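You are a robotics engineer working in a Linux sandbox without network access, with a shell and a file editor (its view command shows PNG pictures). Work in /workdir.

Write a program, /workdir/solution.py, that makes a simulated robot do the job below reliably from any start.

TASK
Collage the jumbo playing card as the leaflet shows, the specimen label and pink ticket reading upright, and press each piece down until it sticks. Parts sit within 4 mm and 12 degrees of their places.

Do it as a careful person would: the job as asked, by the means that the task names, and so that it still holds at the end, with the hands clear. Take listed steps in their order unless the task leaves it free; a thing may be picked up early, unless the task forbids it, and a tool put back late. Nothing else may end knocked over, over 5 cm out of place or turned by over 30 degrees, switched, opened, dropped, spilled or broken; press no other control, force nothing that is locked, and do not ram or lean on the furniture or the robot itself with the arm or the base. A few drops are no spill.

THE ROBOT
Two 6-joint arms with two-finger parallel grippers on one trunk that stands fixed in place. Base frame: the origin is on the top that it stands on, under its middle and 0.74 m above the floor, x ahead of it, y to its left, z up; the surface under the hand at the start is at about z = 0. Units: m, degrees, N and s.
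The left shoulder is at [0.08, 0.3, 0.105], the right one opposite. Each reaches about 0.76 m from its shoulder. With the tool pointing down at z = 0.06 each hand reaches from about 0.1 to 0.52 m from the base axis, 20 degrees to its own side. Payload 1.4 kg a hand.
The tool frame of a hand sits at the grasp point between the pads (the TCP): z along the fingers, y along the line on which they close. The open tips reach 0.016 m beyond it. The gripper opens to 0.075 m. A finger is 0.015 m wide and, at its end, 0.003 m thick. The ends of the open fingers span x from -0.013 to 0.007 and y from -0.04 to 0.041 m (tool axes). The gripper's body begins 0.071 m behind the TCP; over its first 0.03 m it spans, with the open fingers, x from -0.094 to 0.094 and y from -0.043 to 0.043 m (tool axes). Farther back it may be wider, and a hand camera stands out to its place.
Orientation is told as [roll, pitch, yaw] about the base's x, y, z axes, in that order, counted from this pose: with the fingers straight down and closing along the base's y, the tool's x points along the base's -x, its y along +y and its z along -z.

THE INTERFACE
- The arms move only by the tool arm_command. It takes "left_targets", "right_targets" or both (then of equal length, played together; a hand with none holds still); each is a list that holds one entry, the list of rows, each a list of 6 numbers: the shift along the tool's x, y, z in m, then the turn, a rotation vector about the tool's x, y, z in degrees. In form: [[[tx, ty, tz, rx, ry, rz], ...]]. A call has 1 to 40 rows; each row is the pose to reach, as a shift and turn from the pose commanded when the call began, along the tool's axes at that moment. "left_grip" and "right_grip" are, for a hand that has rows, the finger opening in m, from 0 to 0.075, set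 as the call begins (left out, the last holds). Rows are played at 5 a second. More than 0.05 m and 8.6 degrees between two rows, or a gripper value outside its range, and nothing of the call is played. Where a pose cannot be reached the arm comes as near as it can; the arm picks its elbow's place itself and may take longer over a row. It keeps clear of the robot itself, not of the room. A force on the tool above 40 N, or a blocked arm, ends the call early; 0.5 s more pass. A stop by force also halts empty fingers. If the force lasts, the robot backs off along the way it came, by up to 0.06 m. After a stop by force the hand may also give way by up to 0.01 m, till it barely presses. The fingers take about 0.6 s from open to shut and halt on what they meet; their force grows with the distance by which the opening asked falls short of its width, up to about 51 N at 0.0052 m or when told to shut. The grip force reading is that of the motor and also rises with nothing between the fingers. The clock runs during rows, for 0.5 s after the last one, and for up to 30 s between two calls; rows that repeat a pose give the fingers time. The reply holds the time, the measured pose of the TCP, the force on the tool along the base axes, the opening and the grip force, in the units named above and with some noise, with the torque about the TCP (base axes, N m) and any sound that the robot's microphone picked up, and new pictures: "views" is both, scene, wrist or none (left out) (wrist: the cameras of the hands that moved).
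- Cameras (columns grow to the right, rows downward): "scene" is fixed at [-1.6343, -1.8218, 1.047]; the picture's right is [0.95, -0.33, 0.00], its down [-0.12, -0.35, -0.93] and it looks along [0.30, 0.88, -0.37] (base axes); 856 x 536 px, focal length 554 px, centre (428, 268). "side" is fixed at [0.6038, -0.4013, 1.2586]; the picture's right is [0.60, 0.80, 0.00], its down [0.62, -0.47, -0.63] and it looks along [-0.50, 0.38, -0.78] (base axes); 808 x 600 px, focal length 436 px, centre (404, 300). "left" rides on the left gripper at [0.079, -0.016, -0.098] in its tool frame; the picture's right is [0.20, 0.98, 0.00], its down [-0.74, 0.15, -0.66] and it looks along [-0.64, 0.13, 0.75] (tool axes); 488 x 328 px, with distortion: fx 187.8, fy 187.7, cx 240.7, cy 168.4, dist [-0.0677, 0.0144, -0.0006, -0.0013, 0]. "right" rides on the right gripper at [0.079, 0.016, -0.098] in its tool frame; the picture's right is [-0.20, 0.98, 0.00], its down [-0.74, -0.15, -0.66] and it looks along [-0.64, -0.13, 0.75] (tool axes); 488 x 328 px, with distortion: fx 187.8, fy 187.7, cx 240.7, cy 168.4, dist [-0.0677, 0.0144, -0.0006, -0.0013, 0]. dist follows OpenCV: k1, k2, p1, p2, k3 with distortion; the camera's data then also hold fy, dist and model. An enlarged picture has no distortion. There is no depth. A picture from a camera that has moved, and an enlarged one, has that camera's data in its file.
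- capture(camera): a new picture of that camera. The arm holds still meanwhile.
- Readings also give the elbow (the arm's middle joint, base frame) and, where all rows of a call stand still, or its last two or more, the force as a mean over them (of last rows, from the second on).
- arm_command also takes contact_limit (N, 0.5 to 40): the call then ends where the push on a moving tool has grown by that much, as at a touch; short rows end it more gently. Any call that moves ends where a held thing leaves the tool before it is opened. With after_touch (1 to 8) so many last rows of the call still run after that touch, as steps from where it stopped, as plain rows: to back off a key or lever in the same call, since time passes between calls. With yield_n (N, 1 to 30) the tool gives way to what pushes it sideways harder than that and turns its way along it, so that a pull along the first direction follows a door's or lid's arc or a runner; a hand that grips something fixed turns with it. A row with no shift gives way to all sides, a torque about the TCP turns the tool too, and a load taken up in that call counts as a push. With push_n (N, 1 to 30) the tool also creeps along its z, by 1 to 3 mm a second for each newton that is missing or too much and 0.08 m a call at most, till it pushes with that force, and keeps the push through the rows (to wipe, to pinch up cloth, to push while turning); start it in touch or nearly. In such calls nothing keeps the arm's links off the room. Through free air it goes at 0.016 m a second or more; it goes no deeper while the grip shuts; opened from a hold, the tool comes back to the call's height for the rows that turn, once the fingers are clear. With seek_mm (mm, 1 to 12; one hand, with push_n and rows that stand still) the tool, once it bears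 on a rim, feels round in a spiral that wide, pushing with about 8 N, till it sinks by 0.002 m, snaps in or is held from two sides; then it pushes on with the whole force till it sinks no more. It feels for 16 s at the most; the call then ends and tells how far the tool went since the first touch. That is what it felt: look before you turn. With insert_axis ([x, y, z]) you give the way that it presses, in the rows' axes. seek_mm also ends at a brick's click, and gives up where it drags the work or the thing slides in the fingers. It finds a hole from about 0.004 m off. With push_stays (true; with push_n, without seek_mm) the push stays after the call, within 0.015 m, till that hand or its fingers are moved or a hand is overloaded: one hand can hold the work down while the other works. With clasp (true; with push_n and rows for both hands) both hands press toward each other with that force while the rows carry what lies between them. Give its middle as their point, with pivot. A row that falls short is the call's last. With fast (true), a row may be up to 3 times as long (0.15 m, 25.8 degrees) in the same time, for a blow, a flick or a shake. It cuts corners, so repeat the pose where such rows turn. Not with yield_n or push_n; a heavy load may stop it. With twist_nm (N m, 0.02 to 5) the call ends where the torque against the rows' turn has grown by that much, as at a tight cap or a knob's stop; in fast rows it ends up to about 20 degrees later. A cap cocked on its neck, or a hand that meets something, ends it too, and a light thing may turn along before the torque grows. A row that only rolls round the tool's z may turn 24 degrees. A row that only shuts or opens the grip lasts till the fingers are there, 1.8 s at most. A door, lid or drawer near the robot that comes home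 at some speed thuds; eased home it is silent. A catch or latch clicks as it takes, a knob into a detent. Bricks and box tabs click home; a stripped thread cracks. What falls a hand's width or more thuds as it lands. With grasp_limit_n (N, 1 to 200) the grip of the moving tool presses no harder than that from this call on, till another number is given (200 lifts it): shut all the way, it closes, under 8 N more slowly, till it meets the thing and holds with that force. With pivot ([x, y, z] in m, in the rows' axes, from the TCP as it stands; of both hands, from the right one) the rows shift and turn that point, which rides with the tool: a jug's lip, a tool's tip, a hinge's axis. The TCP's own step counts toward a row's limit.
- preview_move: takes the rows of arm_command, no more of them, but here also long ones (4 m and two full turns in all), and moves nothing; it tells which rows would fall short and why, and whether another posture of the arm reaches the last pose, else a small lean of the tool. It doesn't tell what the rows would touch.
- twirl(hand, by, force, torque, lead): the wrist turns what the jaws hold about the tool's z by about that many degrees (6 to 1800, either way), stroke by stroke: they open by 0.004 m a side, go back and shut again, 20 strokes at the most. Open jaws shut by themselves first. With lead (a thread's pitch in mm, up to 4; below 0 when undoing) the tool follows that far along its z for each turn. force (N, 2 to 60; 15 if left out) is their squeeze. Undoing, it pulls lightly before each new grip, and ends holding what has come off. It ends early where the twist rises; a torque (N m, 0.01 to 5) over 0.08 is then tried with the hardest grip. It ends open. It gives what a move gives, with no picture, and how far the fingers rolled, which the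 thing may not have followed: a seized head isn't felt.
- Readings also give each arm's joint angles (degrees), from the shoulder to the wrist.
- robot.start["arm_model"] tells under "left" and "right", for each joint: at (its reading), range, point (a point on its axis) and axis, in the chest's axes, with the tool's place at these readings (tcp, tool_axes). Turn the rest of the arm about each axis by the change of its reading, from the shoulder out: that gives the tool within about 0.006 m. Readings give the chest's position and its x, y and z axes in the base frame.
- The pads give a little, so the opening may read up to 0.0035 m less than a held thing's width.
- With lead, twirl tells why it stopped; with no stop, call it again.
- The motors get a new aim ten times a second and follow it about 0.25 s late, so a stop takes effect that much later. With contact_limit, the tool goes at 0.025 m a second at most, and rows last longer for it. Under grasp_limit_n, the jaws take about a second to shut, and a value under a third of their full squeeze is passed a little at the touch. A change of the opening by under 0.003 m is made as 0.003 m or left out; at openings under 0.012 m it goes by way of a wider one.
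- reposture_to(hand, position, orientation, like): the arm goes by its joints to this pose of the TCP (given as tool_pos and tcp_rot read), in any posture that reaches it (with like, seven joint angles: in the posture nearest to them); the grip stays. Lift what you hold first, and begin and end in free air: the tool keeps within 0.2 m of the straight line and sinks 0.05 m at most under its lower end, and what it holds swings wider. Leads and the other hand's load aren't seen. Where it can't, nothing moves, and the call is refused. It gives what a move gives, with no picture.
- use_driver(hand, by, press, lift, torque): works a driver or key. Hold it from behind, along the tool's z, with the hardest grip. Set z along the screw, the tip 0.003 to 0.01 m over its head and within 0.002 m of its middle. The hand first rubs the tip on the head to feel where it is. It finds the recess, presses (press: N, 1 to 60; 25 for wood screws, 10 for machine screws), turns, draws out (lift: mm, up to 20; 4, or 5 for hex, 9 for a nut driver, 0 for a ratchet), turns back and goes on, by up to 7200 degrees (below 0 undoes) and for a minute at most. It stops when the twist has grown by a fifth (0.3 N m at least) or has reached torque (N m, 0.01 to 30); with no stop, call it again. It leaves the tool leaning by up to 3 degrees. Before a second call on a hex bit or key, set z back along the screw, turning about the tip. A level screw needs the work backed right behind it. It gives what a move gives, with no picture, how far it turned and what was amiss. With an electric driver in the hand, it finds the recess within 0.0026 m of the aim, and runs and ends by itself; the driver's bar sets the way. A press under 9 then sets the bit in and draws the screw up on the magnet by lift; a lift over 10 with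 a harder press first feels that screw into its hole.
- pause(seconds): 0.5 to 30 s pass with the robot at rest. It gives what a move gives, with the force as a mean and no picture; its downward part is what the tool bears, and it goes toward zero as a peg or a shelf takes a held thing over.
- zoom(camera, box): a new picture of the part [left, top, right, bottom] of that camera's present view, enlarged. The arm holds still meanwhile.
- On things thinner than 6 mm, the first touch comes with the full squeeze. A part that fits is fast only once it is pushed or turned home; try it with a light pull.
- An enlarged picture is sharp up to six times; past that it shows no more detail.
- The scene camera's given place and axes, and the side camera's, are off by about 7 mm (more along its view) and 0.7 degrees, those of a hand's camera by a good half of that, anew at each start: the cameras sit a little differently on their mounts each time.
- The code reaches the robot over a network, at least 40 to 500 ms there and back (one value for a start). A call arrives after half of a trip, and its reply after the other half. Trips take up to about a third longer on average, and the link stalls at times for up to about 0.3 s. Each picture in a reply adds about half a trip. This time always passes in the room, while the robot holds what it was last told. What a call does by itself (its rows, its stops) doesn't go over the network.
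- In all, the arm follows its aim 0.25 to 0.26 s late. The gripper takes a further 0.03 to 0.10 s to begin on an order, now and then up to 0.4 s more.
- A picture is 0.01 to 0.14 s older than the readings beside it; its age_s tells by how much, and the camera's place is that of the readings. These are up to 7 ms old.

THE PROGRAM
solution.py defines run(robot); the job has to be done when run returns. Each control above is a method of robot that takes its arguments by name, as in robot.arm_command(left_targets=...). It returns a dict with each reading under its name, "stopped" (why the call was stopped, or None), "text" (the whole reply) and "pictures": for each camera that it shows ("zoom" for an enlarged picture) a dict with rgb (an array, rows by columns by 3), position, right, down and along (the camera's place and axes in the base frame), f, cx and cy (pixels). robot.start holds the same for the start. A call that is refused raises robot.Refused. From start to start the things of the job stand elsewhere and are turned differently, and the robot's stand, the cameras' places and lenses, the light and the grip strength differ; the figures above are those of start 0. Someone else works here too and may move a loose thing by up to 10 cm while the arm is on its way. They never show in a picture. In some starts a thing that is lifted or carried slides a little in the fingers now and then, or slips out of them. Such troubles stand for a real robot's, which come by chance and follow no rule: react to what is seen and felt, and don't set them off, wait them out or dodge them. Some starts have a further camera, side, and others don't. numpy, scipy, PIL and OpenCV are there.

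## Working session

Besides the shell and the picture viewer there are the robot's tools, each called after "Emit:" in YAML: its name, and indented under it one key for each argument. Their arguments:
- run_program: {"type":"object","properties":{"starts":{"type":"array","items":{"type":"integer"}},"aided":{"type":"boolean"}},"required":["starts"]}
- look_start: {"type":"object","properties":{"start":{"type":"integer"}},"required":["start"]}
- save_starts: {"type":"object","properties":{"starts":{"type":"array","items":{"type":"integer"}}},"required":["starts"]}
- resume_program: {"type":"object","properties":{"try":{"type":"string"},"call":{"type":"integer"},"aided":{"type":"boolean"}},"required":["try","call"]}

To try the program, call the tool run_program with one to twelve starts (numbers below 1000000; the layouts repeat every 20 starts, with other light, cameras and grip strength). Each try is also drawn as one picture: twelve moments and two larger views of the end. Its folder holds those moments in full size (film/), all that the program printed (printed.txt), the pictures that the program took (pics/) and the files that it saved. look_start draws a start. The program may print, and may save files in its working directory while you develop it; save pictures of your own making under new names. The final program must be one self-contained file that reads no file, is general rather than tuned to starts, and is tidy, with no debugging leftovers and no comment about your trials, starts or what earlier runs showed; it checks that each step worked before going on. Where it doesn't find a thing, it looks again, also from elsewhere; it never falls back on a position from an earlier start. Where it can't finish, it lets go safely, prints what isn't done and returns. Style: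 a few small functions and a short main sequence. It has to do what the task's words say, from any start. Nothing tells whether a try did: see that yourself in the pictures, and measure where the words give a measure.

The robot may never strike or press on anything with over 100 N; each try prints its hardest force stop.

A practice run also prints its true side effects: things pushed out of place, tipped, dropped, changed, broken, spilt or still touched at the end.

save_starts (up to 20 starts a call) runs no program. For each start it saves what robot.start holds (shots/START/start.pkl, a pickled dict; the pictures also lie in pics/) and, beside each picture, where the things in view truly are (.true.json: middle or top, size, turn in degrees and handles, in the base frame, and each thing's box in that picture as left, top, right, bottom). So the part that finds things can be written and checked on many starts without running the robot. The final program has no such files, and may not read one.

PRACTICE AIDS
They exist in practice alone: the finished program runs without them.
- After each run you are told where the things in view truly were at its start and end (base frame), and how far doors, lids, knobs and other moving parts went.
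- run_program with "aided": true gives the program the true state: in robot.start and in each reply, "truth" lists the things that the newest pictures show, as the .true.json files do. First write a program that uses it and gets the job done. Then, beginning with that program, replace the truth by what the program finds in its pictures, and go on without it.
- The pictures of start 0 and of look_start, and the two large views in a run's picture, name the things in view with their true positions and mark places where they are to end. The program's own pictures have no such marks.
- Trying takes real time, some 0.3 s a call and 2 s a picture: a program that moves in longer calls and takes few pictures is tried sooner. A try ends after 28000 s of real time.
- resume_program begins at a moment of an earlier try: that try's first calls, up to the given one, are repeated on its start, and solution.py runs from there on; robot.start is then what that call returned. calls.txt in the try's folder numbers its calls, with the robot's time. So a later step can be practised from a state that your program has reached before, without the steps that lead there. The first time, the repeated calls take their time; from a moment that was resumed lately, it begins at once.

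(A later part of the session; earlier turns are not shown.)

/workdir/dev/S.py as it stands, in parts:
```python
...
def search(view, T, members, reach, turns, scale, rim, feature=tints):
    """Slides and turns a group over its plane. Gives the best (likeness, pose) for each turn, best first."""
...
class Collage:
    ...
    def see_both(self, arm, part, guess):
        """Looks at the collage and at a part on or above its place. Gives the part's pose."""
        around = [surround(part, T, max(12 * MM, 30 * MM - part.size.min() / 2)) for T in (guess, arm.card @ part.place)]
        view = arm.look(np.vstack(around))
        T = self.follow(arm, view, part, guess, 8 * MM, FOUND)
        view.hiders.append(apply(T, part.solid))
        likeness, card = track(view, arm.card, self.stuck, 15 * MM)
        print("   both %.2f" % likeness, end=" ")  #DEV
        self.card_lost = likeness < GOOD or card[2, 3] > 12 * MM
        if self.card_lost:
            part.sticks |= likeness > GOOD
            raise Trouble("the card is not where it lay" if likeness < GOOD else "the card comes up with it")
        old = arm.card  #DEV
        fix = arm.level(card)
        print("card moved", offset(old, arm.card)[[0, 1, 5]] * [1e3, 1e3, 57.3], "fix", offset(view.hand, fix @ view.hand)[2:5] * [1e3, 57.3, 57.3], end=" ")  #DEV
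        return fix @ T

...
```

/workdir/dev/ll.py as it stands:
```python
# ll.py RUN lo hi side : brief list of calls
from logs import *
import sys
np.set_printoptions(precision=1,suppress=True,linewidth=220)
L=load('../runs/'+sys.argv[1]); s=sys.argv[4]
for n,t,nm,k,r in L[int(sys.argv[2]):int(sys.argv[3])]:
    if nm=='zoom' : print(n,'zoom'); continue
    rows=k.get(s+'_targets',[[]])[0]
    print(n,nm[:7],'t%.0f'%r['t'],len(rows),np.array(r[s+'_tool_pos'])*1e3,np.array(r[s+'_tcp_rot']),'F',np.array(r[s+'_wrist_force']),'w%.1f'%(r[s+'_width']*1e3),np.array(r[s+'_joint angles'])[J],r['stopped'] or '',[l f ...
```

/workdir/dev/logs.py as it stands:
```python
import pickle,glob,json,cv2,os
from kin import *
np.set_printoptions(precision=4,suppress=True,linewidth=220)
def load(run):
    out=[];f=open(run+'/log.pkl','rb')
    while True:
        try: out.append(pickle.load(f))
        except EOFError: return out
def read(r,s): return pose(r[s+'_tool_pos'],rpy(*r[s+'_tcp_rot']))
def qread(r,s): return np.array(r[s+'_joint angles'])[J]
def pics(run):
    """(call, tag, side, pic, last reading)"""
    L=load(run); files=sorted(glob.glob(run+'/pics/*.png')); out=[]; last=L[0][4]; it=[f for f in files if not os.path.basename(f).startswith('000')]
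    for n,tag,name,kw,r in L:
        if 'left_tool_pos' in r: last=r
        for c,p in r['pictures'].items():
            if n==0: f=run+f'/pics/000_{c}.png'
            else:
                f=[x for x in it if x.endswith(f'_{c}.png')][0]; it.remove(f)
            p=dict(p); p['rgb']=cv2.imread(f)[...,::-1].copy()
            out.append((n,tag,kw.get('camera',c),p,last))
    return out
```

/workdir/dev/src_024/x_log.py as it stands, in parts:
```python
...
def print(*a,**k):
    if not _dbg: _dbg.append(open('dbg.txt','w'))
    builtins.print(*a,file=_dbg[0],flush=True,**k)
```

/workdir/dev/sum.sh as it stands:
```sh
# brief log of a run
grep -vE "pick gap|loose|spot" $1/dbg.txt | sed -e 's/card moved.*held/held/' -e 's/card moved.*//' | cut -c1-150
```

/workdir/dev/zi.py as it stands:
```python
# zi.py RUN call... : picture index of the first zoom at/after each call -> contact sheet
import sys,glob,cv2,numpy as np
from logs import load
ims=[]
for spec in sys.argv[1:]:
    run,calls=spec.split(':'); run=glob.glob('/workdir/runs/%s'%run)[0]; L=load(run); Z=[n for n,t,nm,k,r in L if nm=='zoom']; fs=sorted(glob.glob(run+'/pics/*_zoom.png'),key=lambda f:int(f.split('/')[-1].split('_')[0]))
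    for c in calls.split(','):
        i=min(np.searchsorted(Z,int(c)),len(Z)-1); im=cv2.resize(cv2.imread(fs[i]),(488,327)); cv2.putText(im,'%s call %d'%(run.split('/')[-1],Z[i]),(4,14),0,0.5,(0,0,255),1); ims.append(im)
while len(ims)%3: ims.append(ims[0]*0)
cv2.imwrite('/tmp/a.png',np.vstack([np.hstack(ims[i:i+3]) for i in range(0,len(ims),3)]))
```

```bash
cd /workdir/runs; F='s/card moved//; /^left_/d'; sed -n 116,200p 027_start62/dbg.txt | sed -e "$F" | cut -c1-170
```

```text
   like 0.97   both 0.96  [1.6 1.6 0.2] fix [ 0.  -0.1  0.1] 
   CHECK leaf [-0.1 -0.3  0.6] [-0.1 -0.1  0.1]
leaf left [0. 0. 0.] call 229
   like 0.98   loose [224.6   9.9  13.8] -91.3 tilt 0.1 moved [8.3 2.8 9.2]
   like 0.98   loose [223.9   9.4  14.3] -91.4 tilt 0.1 moved [-0.7 -0.4  0.5]
   pick gap [-0.5 -0.7 -6.9]
   like 0.98   loose [224.2   9.4  13.9] -91.4 tilt 0.1 moved [ 0.2 -0.1 -0.5]
   pick gap [ 0.5 -0.6 -0.3]
   grip 11.0 12.0 10.8
CUT stopped in row 8 (left hand): the held thing left the tool; the commanded pose is now the measured one t: 433.0
leaf: stopped in row 8 (left hand): the held thing left the tool; the commanded pose is now the measured one
TROUBLE leaf stopped in row 8 (left hand): the held thing left the tool; the commanded pose is now the measured one call 240
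  spot leaf 0.34 0.03 [346.  157.3   6.7] 10.1 3.8
  spot leaf 0.33 0.07 [337.4 158.9   3.6] -4.2 3.2
  spot leaf 0.32 0.97 [296.  136.5   7.1] -98.8 2.8
leaf left [0. 0. 0.] call 250
   again 0.23 0.19   like 0.23leaf: it is not where it should be
TROUBLE leaf it is not where it should be call 252
  spot leaf 0.35 0.98 [294.6 135.4   7.5] -98.7 5.6
leaf left [0. 0. 0.] call 255
   again 0.24 0.21   like 0.24leaf: it is not where it should be
TROUBLE leaf it is not where it should be call 257
  spot leaf 0.36 0.05 [343.6 161.4   6.1] 178.8 1.3
  spot leaf 0.33 0.92 [294.3 133.3   6.9] -98.5 6.2
leaf left [0. 0. 0.] call 261
   again 0.23 0.20   like 0.23leaf: it is not where it should be
TROUBLE leaf it is not where it should be call 263
  spot leaf 0.36 0.06 [343.6 161.4   6.3] -179.8 1.9
  spot leaf 0.34 0.98 [294.6 135.8   7.4] -98.7 5.6
leaf right [ 18.8  -0.  179. ] call 268
   like 0.97   loose [287.1 154.2  14.8] -96.5 tilt 0.1 moved [ 1.1 13.1  7.4]
   like 0.97   loose [285.7 154.3  15.6] -96.5 tilt 0.1 moved [-1.4  0.   0.8]
   pick gap [-0.1  0.  -5.7]
   like 0.97   loose [285.8 154.7  15.5] -96.5 tilt 0.0 moved [ 0.   0.4 -0.1]
   pick gap [-0.1 -0.3 -0. ]
   grip 10.8 12.0 18.7
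   like 0.96   both 0.02 leaf: the card is not where it lay
TROUBLE leaf the card is not where it lay call 284
  spot playing card 0.87 0.97 [321.4 133.4   0.2] -91.2 1.2
card left [320.9 131.6   0. ] -91.15450040427466 error [-2.4 -4.3  0.1]
  spot playing card 0.88 0.96 [313.  140.5   1.7] -88.8 1.4
card right [313.1 138.2   0. ] -88.82263777865332 error [ 0.1  6.7 -0.1]
  spot leaf 0.36 0.03 [342.2 157.6  10.4] -11.6 2.7
  spot leaf 0.34 0.98 [293.3 136.7  10.9] -98.9 6.4
leaf left [0. 0. 0.] call 306
   again 0.29 0.25   like 0.29leaf: it is not where it should be
TROUBLE leaf it is not where it should be call 308
  spot leaf 0.35 0.08 [348.3 161.1   5.3] 149.2 0.7
  spot leaf 0.32 0.92 [293.9 134.3   9.4] -98.5 6.2
leaf right [  9.4  -0.  179.8] call 312
   like 0.97   loose [285.9 152.9  14.7] -96.5 tilt 0.1 moved [-0.1 13.1  5.4]
   like 0.97   loose [284.2 155.2  16.6] -96.4 tilt 0.1 moved [-1.7  2.3  1.8]
   pick gap [-2.6  0.9 -5.3]
   like 0.97   loose [283.8 155.   16.2] -96.2 tilt 0.1 moved [-0.4 -0.3 -0.4]
   pick gap [-0.3 -0.6 -1.6]
   like 0.97   loose [283.5 154.5  15.7] -96.2 tilt 0.1 moved [-0.3 -0.4 -0.5]
   pick gap [-0.6 -1.5  0.2]
   like 0.98   loose [283.2 154.5  15.6] -96.2 tilt 0.1 moved [-0.2 -0.  -0.1]
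   pick gap [ 0.  -0.4 -0.6]
   grip 10.8 12.0 20.4
   like 0.97   both 0.96  [-6.9 10.6  0.5] fix [-4.1 -0.2  0.3] held [ 7.2 -0.1 -1.4] [  9.3  -0.4 179.5] lift 5.0 gap [-4.6  3.5 -5.7]
   like 0.93   both 0.95  [-0.   0.2 -0.1] fix [-0.3  0.   0. ] held [0.1 0.4 2.3] [  9.2  -0.4 179.7] lift 5.0 gap [-0.4  8.  -5.4]
   like 0.90   both 0.95  [-1.1  1.2  0.1] fix [-0.4  0.   0.1] held [ 2.9 -0.8 -5.1] [  -2.1   -0.4 -179.3] lift 5.0 gap [-1.2 -3.1  8.4]
   like 0.97   both 0.95  [-2.3 -0.  -0.2] fix [-1.6 -0.1  0. ] 
   CHECK leaf [-0.3 -0.1  1. ] [-0.1 -0.1  0.2]
   press 26 [ 1.3 -0.3 17.2] [ 0.7 -1.2 -1. ]
   like 0.97   both 0.96  [-0.7 -1.8 -0.3] fix [ 0.3 -0.  -0. ] 
   CHECK leaf [-0.4  0.1  0.7] [-0.  -0.   0.3]
  spot finch 0.42 0.23 [344.9 261.4  11.5] 28.5 0.8
  spot wing 0.39 0.22 [245.1 403.4   8.2] 174.2 1.2
  spot number label 0.50 0.97 [241.1 402.1   7.6] -1.5 1.0
  spot white flower 0.38 0.17 [147.2 423.1  13.7] -103.4 6.1
  spot cornflower 0.90 0.98 [398.8 -68.4   1.8] -88.7 1.9
  spot finch 0.84 0.98 [397.   12.5  -0.7] -88.8 2.0
  spot wing 0.39 0.99 [305.3   8.9   3.4] -68.6 3.1
  spot white flower 0.90 0.91 [309.3 -60.6   1.7] -88.8 1.9
  spot yellow centre 0.40 0.22 [354.2  81.1   5.8] -176.2 3.6
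cornflower left [-25.4   4.  160.2] call 369
```

```bash
cd /workdir/dev; python ll.py 027_start55 168 173 left | cut -c1-150; echo; python ll.py 027_start63 195 200 left | cut -c1-150; echo; python ll.py 027_start62 236 241 left | cut -c1-150; python - <<'E'
from logs import *
for run,n in (('027_start55',170),('027_start63',198),('027_start62',239)):
    L=load('../runs/'+run); print(run,[l for l in L[n][4]['text'].split('\n') if not l.startswith(('left_','right_','chest','left j','right j'))], L[n][4]['left_gripper_force'], L[n-1][4]['left_gripper_force'])
E
python zi.py 027_start55:168,176,178,186 027_start63:203,205 027_start62:244,246,249
```

```text
168 zoom
169 arm_com t341 6 [277.9 206.7  35.2] [-2.4 -0.1  1.7] F [-0.5  0.3  0.9] w33.3 [ 18.    4.1 121.2  53.7  87.7  19.7]  ["left joints allow a turn abo
170 arm_com t343 5 [280.  206.1  57.7] [-2.5 -0.2  1.8] F [ 0.9 -0.5  0.2] w23.4 [ 18.    2.9 117.1  59.   87.7  19.7] stopped in row 5 (left hand): t
171 arm_com t346 6 [278.4 206.3  80.5] [-2.2  0.9  1.7] F [-0.1 -0.4 -2.2] w0.0 [ 18.    2.4 112.5  65.2  87.7  19.7]  ["left joints allow a turn abou
172 arm_com t348 6 [277.5 207.1 110.4] [-2.1  1.   1.8] F [ 1.2  0.8 -1.5] w0.0 [ 17.9   1.4 106.8  72.1  87.7  19.7]  ["left joints allow a turn abou

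195 arm_com t428 4 [259.7 -70.8  41.3] [  1.6  -2.8 -91.7] F [-0.1  1.3 -0.2] w21.4 [ 64.5  41.5  66.6  68.7  90.1 -27.2]  ["left joints allow a turn 
196 zoom
197 arm_com t431 6 [260.  -70.6  41.4] [  1.5  -2.7 -91.7] F [-1.2  0.9 -0.6] w11.0 [ 64.5  41.5  66.6  68.8  90.1 -27.2]  ["left joints allow a turn 
198 arm_com t433 5 [259.9 -70.1  58.9] [  1.6  -2.7 -91.7] F [ 0.1 -0.3 -2.3] w0.0 [ 64.4  41.2  63.1  72.5  90.2 -27.2] stopped in row 3 (left hand):
199 arm_com t435 6 [259.5 -69.1  86.7] [  1.6  -2.7 -91.8] F [-1.7  3.5 -2.1] w0.0 [ 64.4  41.3  56.7  78.9  90.2 -27.3]  ["left joints allow a turn a

236 zoom
237 arm_com t429 6 [224.1   8.8  41.3] [ -0.6   4.  -91.4] F [ 1.3 -1.9  0.9] w11.0 [ 64.6  28.   89.6  66.2  91.3 -26.7]  ["left joints allow a turn 
238 arm_com t430 5 [223.9   9.2  60.2] [ -0.6   4.1 -91.5] F [ 1.1 -1.7  0. ] w11.0 [ 64.6  27.1  86.6  70.2  91.3 -26.8]  ["left joints allow a turn 
239 arm_com t433 9 [299.9 111.1  57.2] [ -1.2   4.  -83.5] F [-0.5 -0.7 -0.6] w0.0 [ 44.3  19.6  97.9  66.3  91.6 -39.1] stopped in row 8 (left hand):
240 arm_com t435 6 [298.9 113.   77.9] [ -2.1   5.  -83.5] F [-0.1  0.1 -1.9] w0.0 [ 44.2  19.6  93.5  72.2  91.6 -39.2]  ["left joints allow a turn a
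027_start55 ['t: 343.4', 'stopped in row 5 (left hand): the held thing left the tool; the commanded pose is now the measured one'] 0.0 13.3
027_start63 ['t: 433.1', 'stopped in row 3 (left hand): the held thing left the tool; the commanded pose is now the measured one'] 0.0 16.4
027_start62 ['t: 433.0', 'stopped in row 8 (left hand): the held thing left the tool; the commanded pose is now the measured one'] 40.6 11.3
```

View /tmp/a.png

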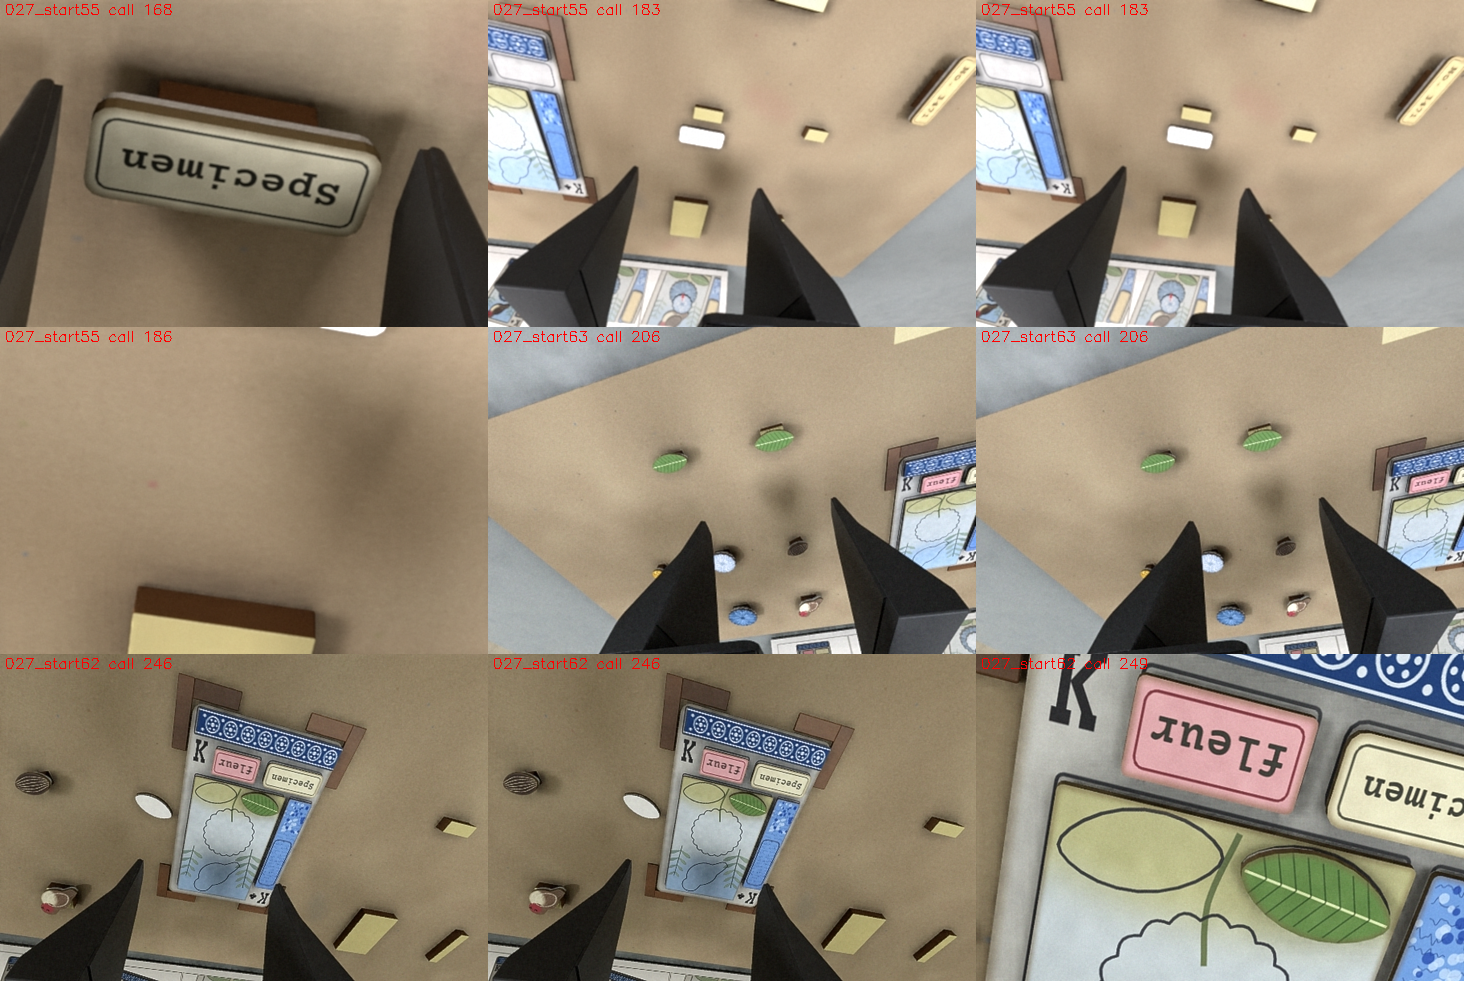

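```bash
cd /workdir/dev; cat > bite.py <<'E'
import sys,re,glob,numpy as np,collections
R=collections.defaultdict(list)
for pat,B in (('022',3.5),('025',3.5),('026',3.5),('027',3.2)):
  for f in sorted(glob.glob('/workdir/runs/%s*/dbg.txt'%pat)):
    g=None; cur=None; st=None
    for l in open(f):
        m=re.match(r'(\S.*?) (left|right) \[',l)
        if m and not l.startswith(('mount','card')): cur=(m[1],m[2]); st=None
        m=re.search(r'pick gap \[(.*?)\]',l)
        if m: g=float(m[1].split()[2])
        if re.match(r'\s+grip',l): st=B+g
        m=re.search(r'held \[(.*?)\]',l)
        if st is not None and (m or l.startswith('CUT')):
            R[pat].append((st,float(m[1].split()[2]) if m else np.nan,cur,f.split('/')[-2])); st=None
A=[r for v in R.values() for r in v]; b=np.array([r[:2] for r in A])
print(len(b),'planned bite pct',np.percentile(b[:,0],[0,5,25,50,75,100]).round(1),'seen in hand',np.nanpercentile(b[:,1],[0,1,5,25,50,75,100]).round(1))
print('lost:',[(round(r[0],1),)+r[2]+(r[3],) for r in A if np.isnan(r[1])])
print('held with bite<=2.9:',(b[~np.isnan(b[:,1]),0]<=2.9).sum())
d=b[:,1]-b[:,0]
print('biggest changes',[(round(d[i],1),)+A[i][2]+(A[i][3],) for i in np.argsort(np.nan_to_num(d))[:10]])
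E
python bite.py; grep -B7 "TROUBLE leaf it lies askew" ../runs/027_start{44,83,63}/dbg.txt -h | sed -e 's/card moved.*held/held/' | cut -c1-150
```

```text
328 planned bite pct [2.1 2.4 2.9 3.3 3.8 4.9] seen in hand [-1.4  0.1  1.9  2.7  3.2  3.7  4.7]
lost: [(2.3, 'cornflower', 'right', '025_start0'), (2.9, 'white flower', 'right', '025_start0'), (4.0, 'yellow centre', 'right', '025_start0'), (4.7, 'finch', 'right', '026_start50'), (4.4, 'finch', 'right', '026_start51'), (2.7, 'specimen label', 'left', '027_start55'), (2.9, 'leaf', 'left', '027_start62'), (2.2, 'leaf', 'left', '027_start63')]
held with bite<=2.9: 79
biggest changes [(np.float64(-4.2), 'leaf', 'right', '027_start83'), (np.float64(-4.0), 'leaf', 'right', '027_start62'), (np.float64(-3.6), 'leaf', 'right', '026_start43'), (np.float64(-2.4), 'cornflower', 'right', '027_start83'), (np.float64(-2.3), 'lace border', 'left', '026_start47'), (np.float64(-2.2), 'white flower', 'left', '025_start0'), (np.float64(-2.1), 'yellow centre', 'left', '025_start0'), (np.float64(-2.1), 'finch', 'right', '022_start29'), (np.float64(-2.0), 'leaf', 'right', '026_start51'), (np.float64(-2.0), 'script strip', 'left', '026_start47')]
   grip 11.0 12.0 12.5
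   like 0.97   both 0.97 held [0.8 1.2 3.5] [-4.5 -7.7  0.3] lift 5.0 gap [ -0.2   3.9 -13.7]
   like 0.96   both 0.97 held [0.9 1.2 3.4] [-4.4 -7.8  0.3] lift 5.0 gap [ 1.  -0.1 -4.5]
   like 0.96   both 0.97 held [0.9 1.3 3.4] [-4.5 -7.9  0.3] lift 5.0 gap [ 0.4  0.8 -0.4]
   like 0.97   both 0.97 card moved [-0.1  0.  -0. ] fix [-0.   0.1  0. ] 
   CHECK leaf [-3.7 -2.7  0.7] [-0.1  0.   2.5]
leaf: it lies askew
TROUBLE leaf it lies askew call 243
--
   grip 10.9 12.0 12.2
   like 0.97   both 0.96 held [ 6.9 -0.3 -1.1] [   6.     3.8 -178.5] lift 5.0 gap [-0.8  0.6 -9.1]
   like 0.96   both 0.96 held [ 5.2 -0.5 -2.4] [   6.1    3.8 -178.9] lift 5.0 gap [ 0.4  2.1 -2.1]
   like 0.96   both 0.96 held [ 5.6 -0.6 -2.9] [   6.4    3.6 -178.9] lift 5.0 gap [0.2 1.  0.4]
   like 0.97   both 0.96 card moved [1.3 4.7 0.1] fix [ 1.2 -0.5  0. ] 
   CHECK leaf [ 5.1 -1.5  1.5] [ 0.  -0.5 -1.4]
leaf: it lies askew
TROUBLE leaf it lies askew call 267
--
   like 0.94   both 0.97 held [0.1 0.3 3.4] [ -0.    0.4 179.8] lift 5.0 gap [-1.2  2.2 -2.9]
   like 0.89   both 0.96 held [-2.5  0.3  3.5] [ -0.    0.6 179.8] lift 5.0 gap [-0.8  3.7 -0.7]
   like 0.93   both 0.97 held [-0.2  0.4  3.8] [ -0.    0.7 179.8] lift 5.0 gap [ 0.6 -1.3 -0.5]
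   like 0.93   both 0.97 held [-0.2  0.4  3.8] [  0.    0.9 179.8] lift 5.0 gap [-4.   5.   3.9]
   like 0.97   both 0.97 card moved [ 1.7  4.6 -0. ] fix [ 1.9 -0.1  0.4] 
   CHECK leaf [4.5 3.3 0.7] [-0.4 -0.1 -0.2]
leaf: it lies askew
TROUBLE leaf it lies askew call 279
```

View /workdir/start0/pics/000_side.png

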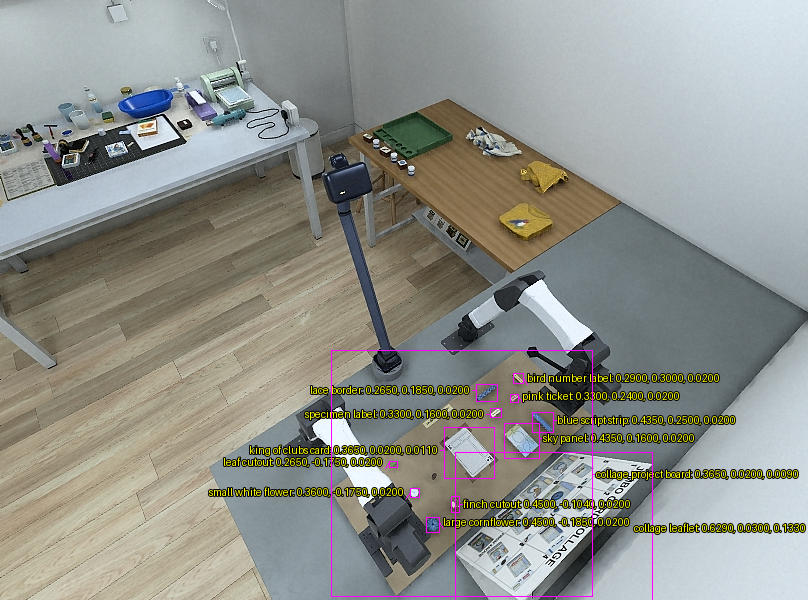

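```bash
cd /workdir; ls; wc -l src/*.py; cat src/mk.sh; cat src/a_geom.py src/c_kit.py
```

```text
dev
lst.py
pics
runs
shots
solution.py
src
start0
   64 src/a_geom.py
  198 src/b_arm.py
   62 src/c_kit.py
  264 src/d_vis.py
  368 src/e_job.py
   18 src/x_log.py
   15 src/x_t1.py
   11 src/x_t2.py
   12 src/x_t3.py
   21 src/x_t4.py
   30 src/x_t5.py
    1 src/x_t6.py
   16 src/x_t7.py
   11 src/x_t8.py
  188 src/z_atlas.py
 1279 total
cd /workdir/src; cat a_geom.py c_kit.py d_vis.py b_arm.py e_job.py z_atlas.py > ../dev/S.py; cat a_geom.py c_kit.py d_vis.py b_arm.py e_job.py x_log.py "$@" z_atlas.py > ../solution.py; python -c "import ast;ast.parse(open('../solution.py').read())"
import base64
import contextlib
import copy
import itertools

import cv2
import numpy as np
from numpy.linalg import inv, norm
from scipy.optimize import least_squares
from scipy.spatial.transform import Rotation

MM = 0.001
DEG = np.pi / 180
CORNERS = np.array([(1, 1, 0), (-1, 1, 0), (-1, -1, 0), (1, -1, 0)])


class Trouble(Exception):
    """A step did not work."""


def pose(shift=(0, 0, 0), turn=(0, 0, 0)):
    """A 4 x 4 pose from a shift and a rotation vector."""
    T = np.eye(4)
    T[:3, :3] = cv2.Rodrigues(np.array(turn, float))[0]
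    T[:3, 3] = shift
    return T


def flat(x=0.0, y=0.0, z=0.0, yaw=0.0):
    return pose((x, y, z), (0, 0, yaw))


def turn_of(T):
    return Rotation.from_matrix(T[:3, :3]).as_rotvec()


def yaw_of(T):
    return np.arctan2(T[1, 0] - T[0, 1], T[0, 0] + T[1, 1])


def tilt_of(T):
    return np.arccos(np.clip(T[2, 2], -1, 1))


def apply(T, points):
    return points @ T[:3, :3].T + T[:3, 3]


def raised(T, height):
    return flat(z=height) @ T


def laid_flat(T):
    return flat(*T[:3, 3], yaw_of(T))


def offset(T, goal):
    """The shift and the turn, in base axes, that take T to the goal."""
    return np.r_[goal[:3, 3] - T[:3, 3], turn_of(goal @ inv(T))]


def turned(T, turn, about):
    """T turned by a rotation vector in base axes about a point."""
    return pose(about) @ pose(turn=turn) @ pose(-about) @ T


THICK = 4 * MM
PRINT_RIM = 2 * MM
ANY_WAY = range(0, 180, 18)
BIRD = [(-15.2, -13), (-9.2, -0.6), (-8, 3.5), (-5.1, 6.7), (1.7, 9), (3.1, 13.2), (5.9, 15.7), (9.4, 16.1),
        (13.4, 14.1), (15.4, 10), (15, 6.3), (13, 3.5), (13.4, -1), (12.2, -5.9), (8.2, -10), (2.9, -11.6),
        (-4.1, -11), (-12.4, -15.7)]

# The kit in the leaflet's order, in mm and degrees: name, shape, size, places on the card (right, up, turn),
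# layer, the lines along which the fingers may close on it, and in how many turns the leaflet draws it alike.
KIT = [
    ("playing card", "box", (85, 124), [(0, 0, 0)], 0, [], 1),
    ("sky panel", "box", (56, 84), [(8, 13, 0)], 1, [0], 1),
    ("lace border", "box", (80, 12), [(0, -54, 0)], 1, [90], 2),
    ("script strip", "box", (15, 69), [(-31.5, 5.5, 0)], 1, [0], 1),
    ("pink ticket", "box", (26, 13), [(13.5, -39, 0)], 1, [0, 90], 1),
    ("specimen label", "box", (34, 13), [(-21, -39, 0)], 1, [0, 90], 1),
    ("leaf", "almond", (25, 12), [(-6, -22.1, -8), (22, -22.1, 8)], 2, [90], 2),
    ("cornflower", "round", (33, 33), [(8, 1.6, 0)], 2, ANY_WAY, 20),
    ("finch", "bird", (31, 32), [(8.3, 37, 0)], 2, [132, 46], 1),
    ("wing", "almond", (20, 12), [(9, 35.5, 40)], 3, [90], 2),
    ("number label", "box", (38, 12), [(-31.6, 17.1, 90)], 2, [90], 2),
    ("white flower", "round", (23, 23), [(8, 1.6, 0)], 3, ANY_WAY, 14),
    ("yellow centre", "round", (13, 13), [(8, 1.6, 0)], 4, ANY_WAY, 20),
]


class Part:
    """A flat part. Its frame lies in the middle of its top: x to the print's right, y to the print's top."""

    def __init__(self, name, shape, size, place, layer, grips, alike, art):
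        self.name, self.grips, self.alike, self.art = name, grips, alike, art
        self.size = np.array(size) * MM
        self.scale = art.shape[1] / (self.size[0] + 2 * PRINT_RIM)
        self.place = flat(place[0] * MM, place[1] * MM, layer * THICK, place[2] * DEG)
        around = np.linspace(0, 2 * np.pi, 40, endpoint=False)
        outline = {"box": CORNERS[:, :2] * self.size / 2,
                   "round": np.c_[np.cos(around), np.sin(around)] * self.size / 2,
                   "almond": np.c_[np.cos(around), np.sin(around) * abs(np.sin(around)) ** 0.45] * self.size / 2,
                   "bird": np.array(BIRD) * MM}[shape]
        self.outline = np.c_[outline, np.zeros(len(outline))]
        self.solid = np.vstack([self.outline, self.outline - (0, 0, THICK)])
        self.radius = norm(outline, axis=1).max()
        self.pose, self.last, self.tried, self.sticks = None, None, [], False

    def in_place(self, share):
        """Whether it lies within that share of the tolerance."""
        gap = offset(self.place, self.pose) / share
        return norm(gap[:2]) < 4 * MM and norm(gap[3:]) < 12 * DEG

    def lose(self, T):
        """Forgets where the part lies, but not where it was last."""
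        self.pose, self.last = None, T[:3, 3]


def unpack_kit():
    parts = []
    for (name, shape, size, places, *rest), text in zip(KIT, PRINTS.split("\n\n")):
        art = cv2.imdecode(np.frombuffer(base64.b64decode(text), np.uint8), cv2.IMREAD_COLOR)[..., ::-1]
        parts += [Part(name, shape, size, place, *rest, art.astype(np.float32)) for place in places]
    return parts
```

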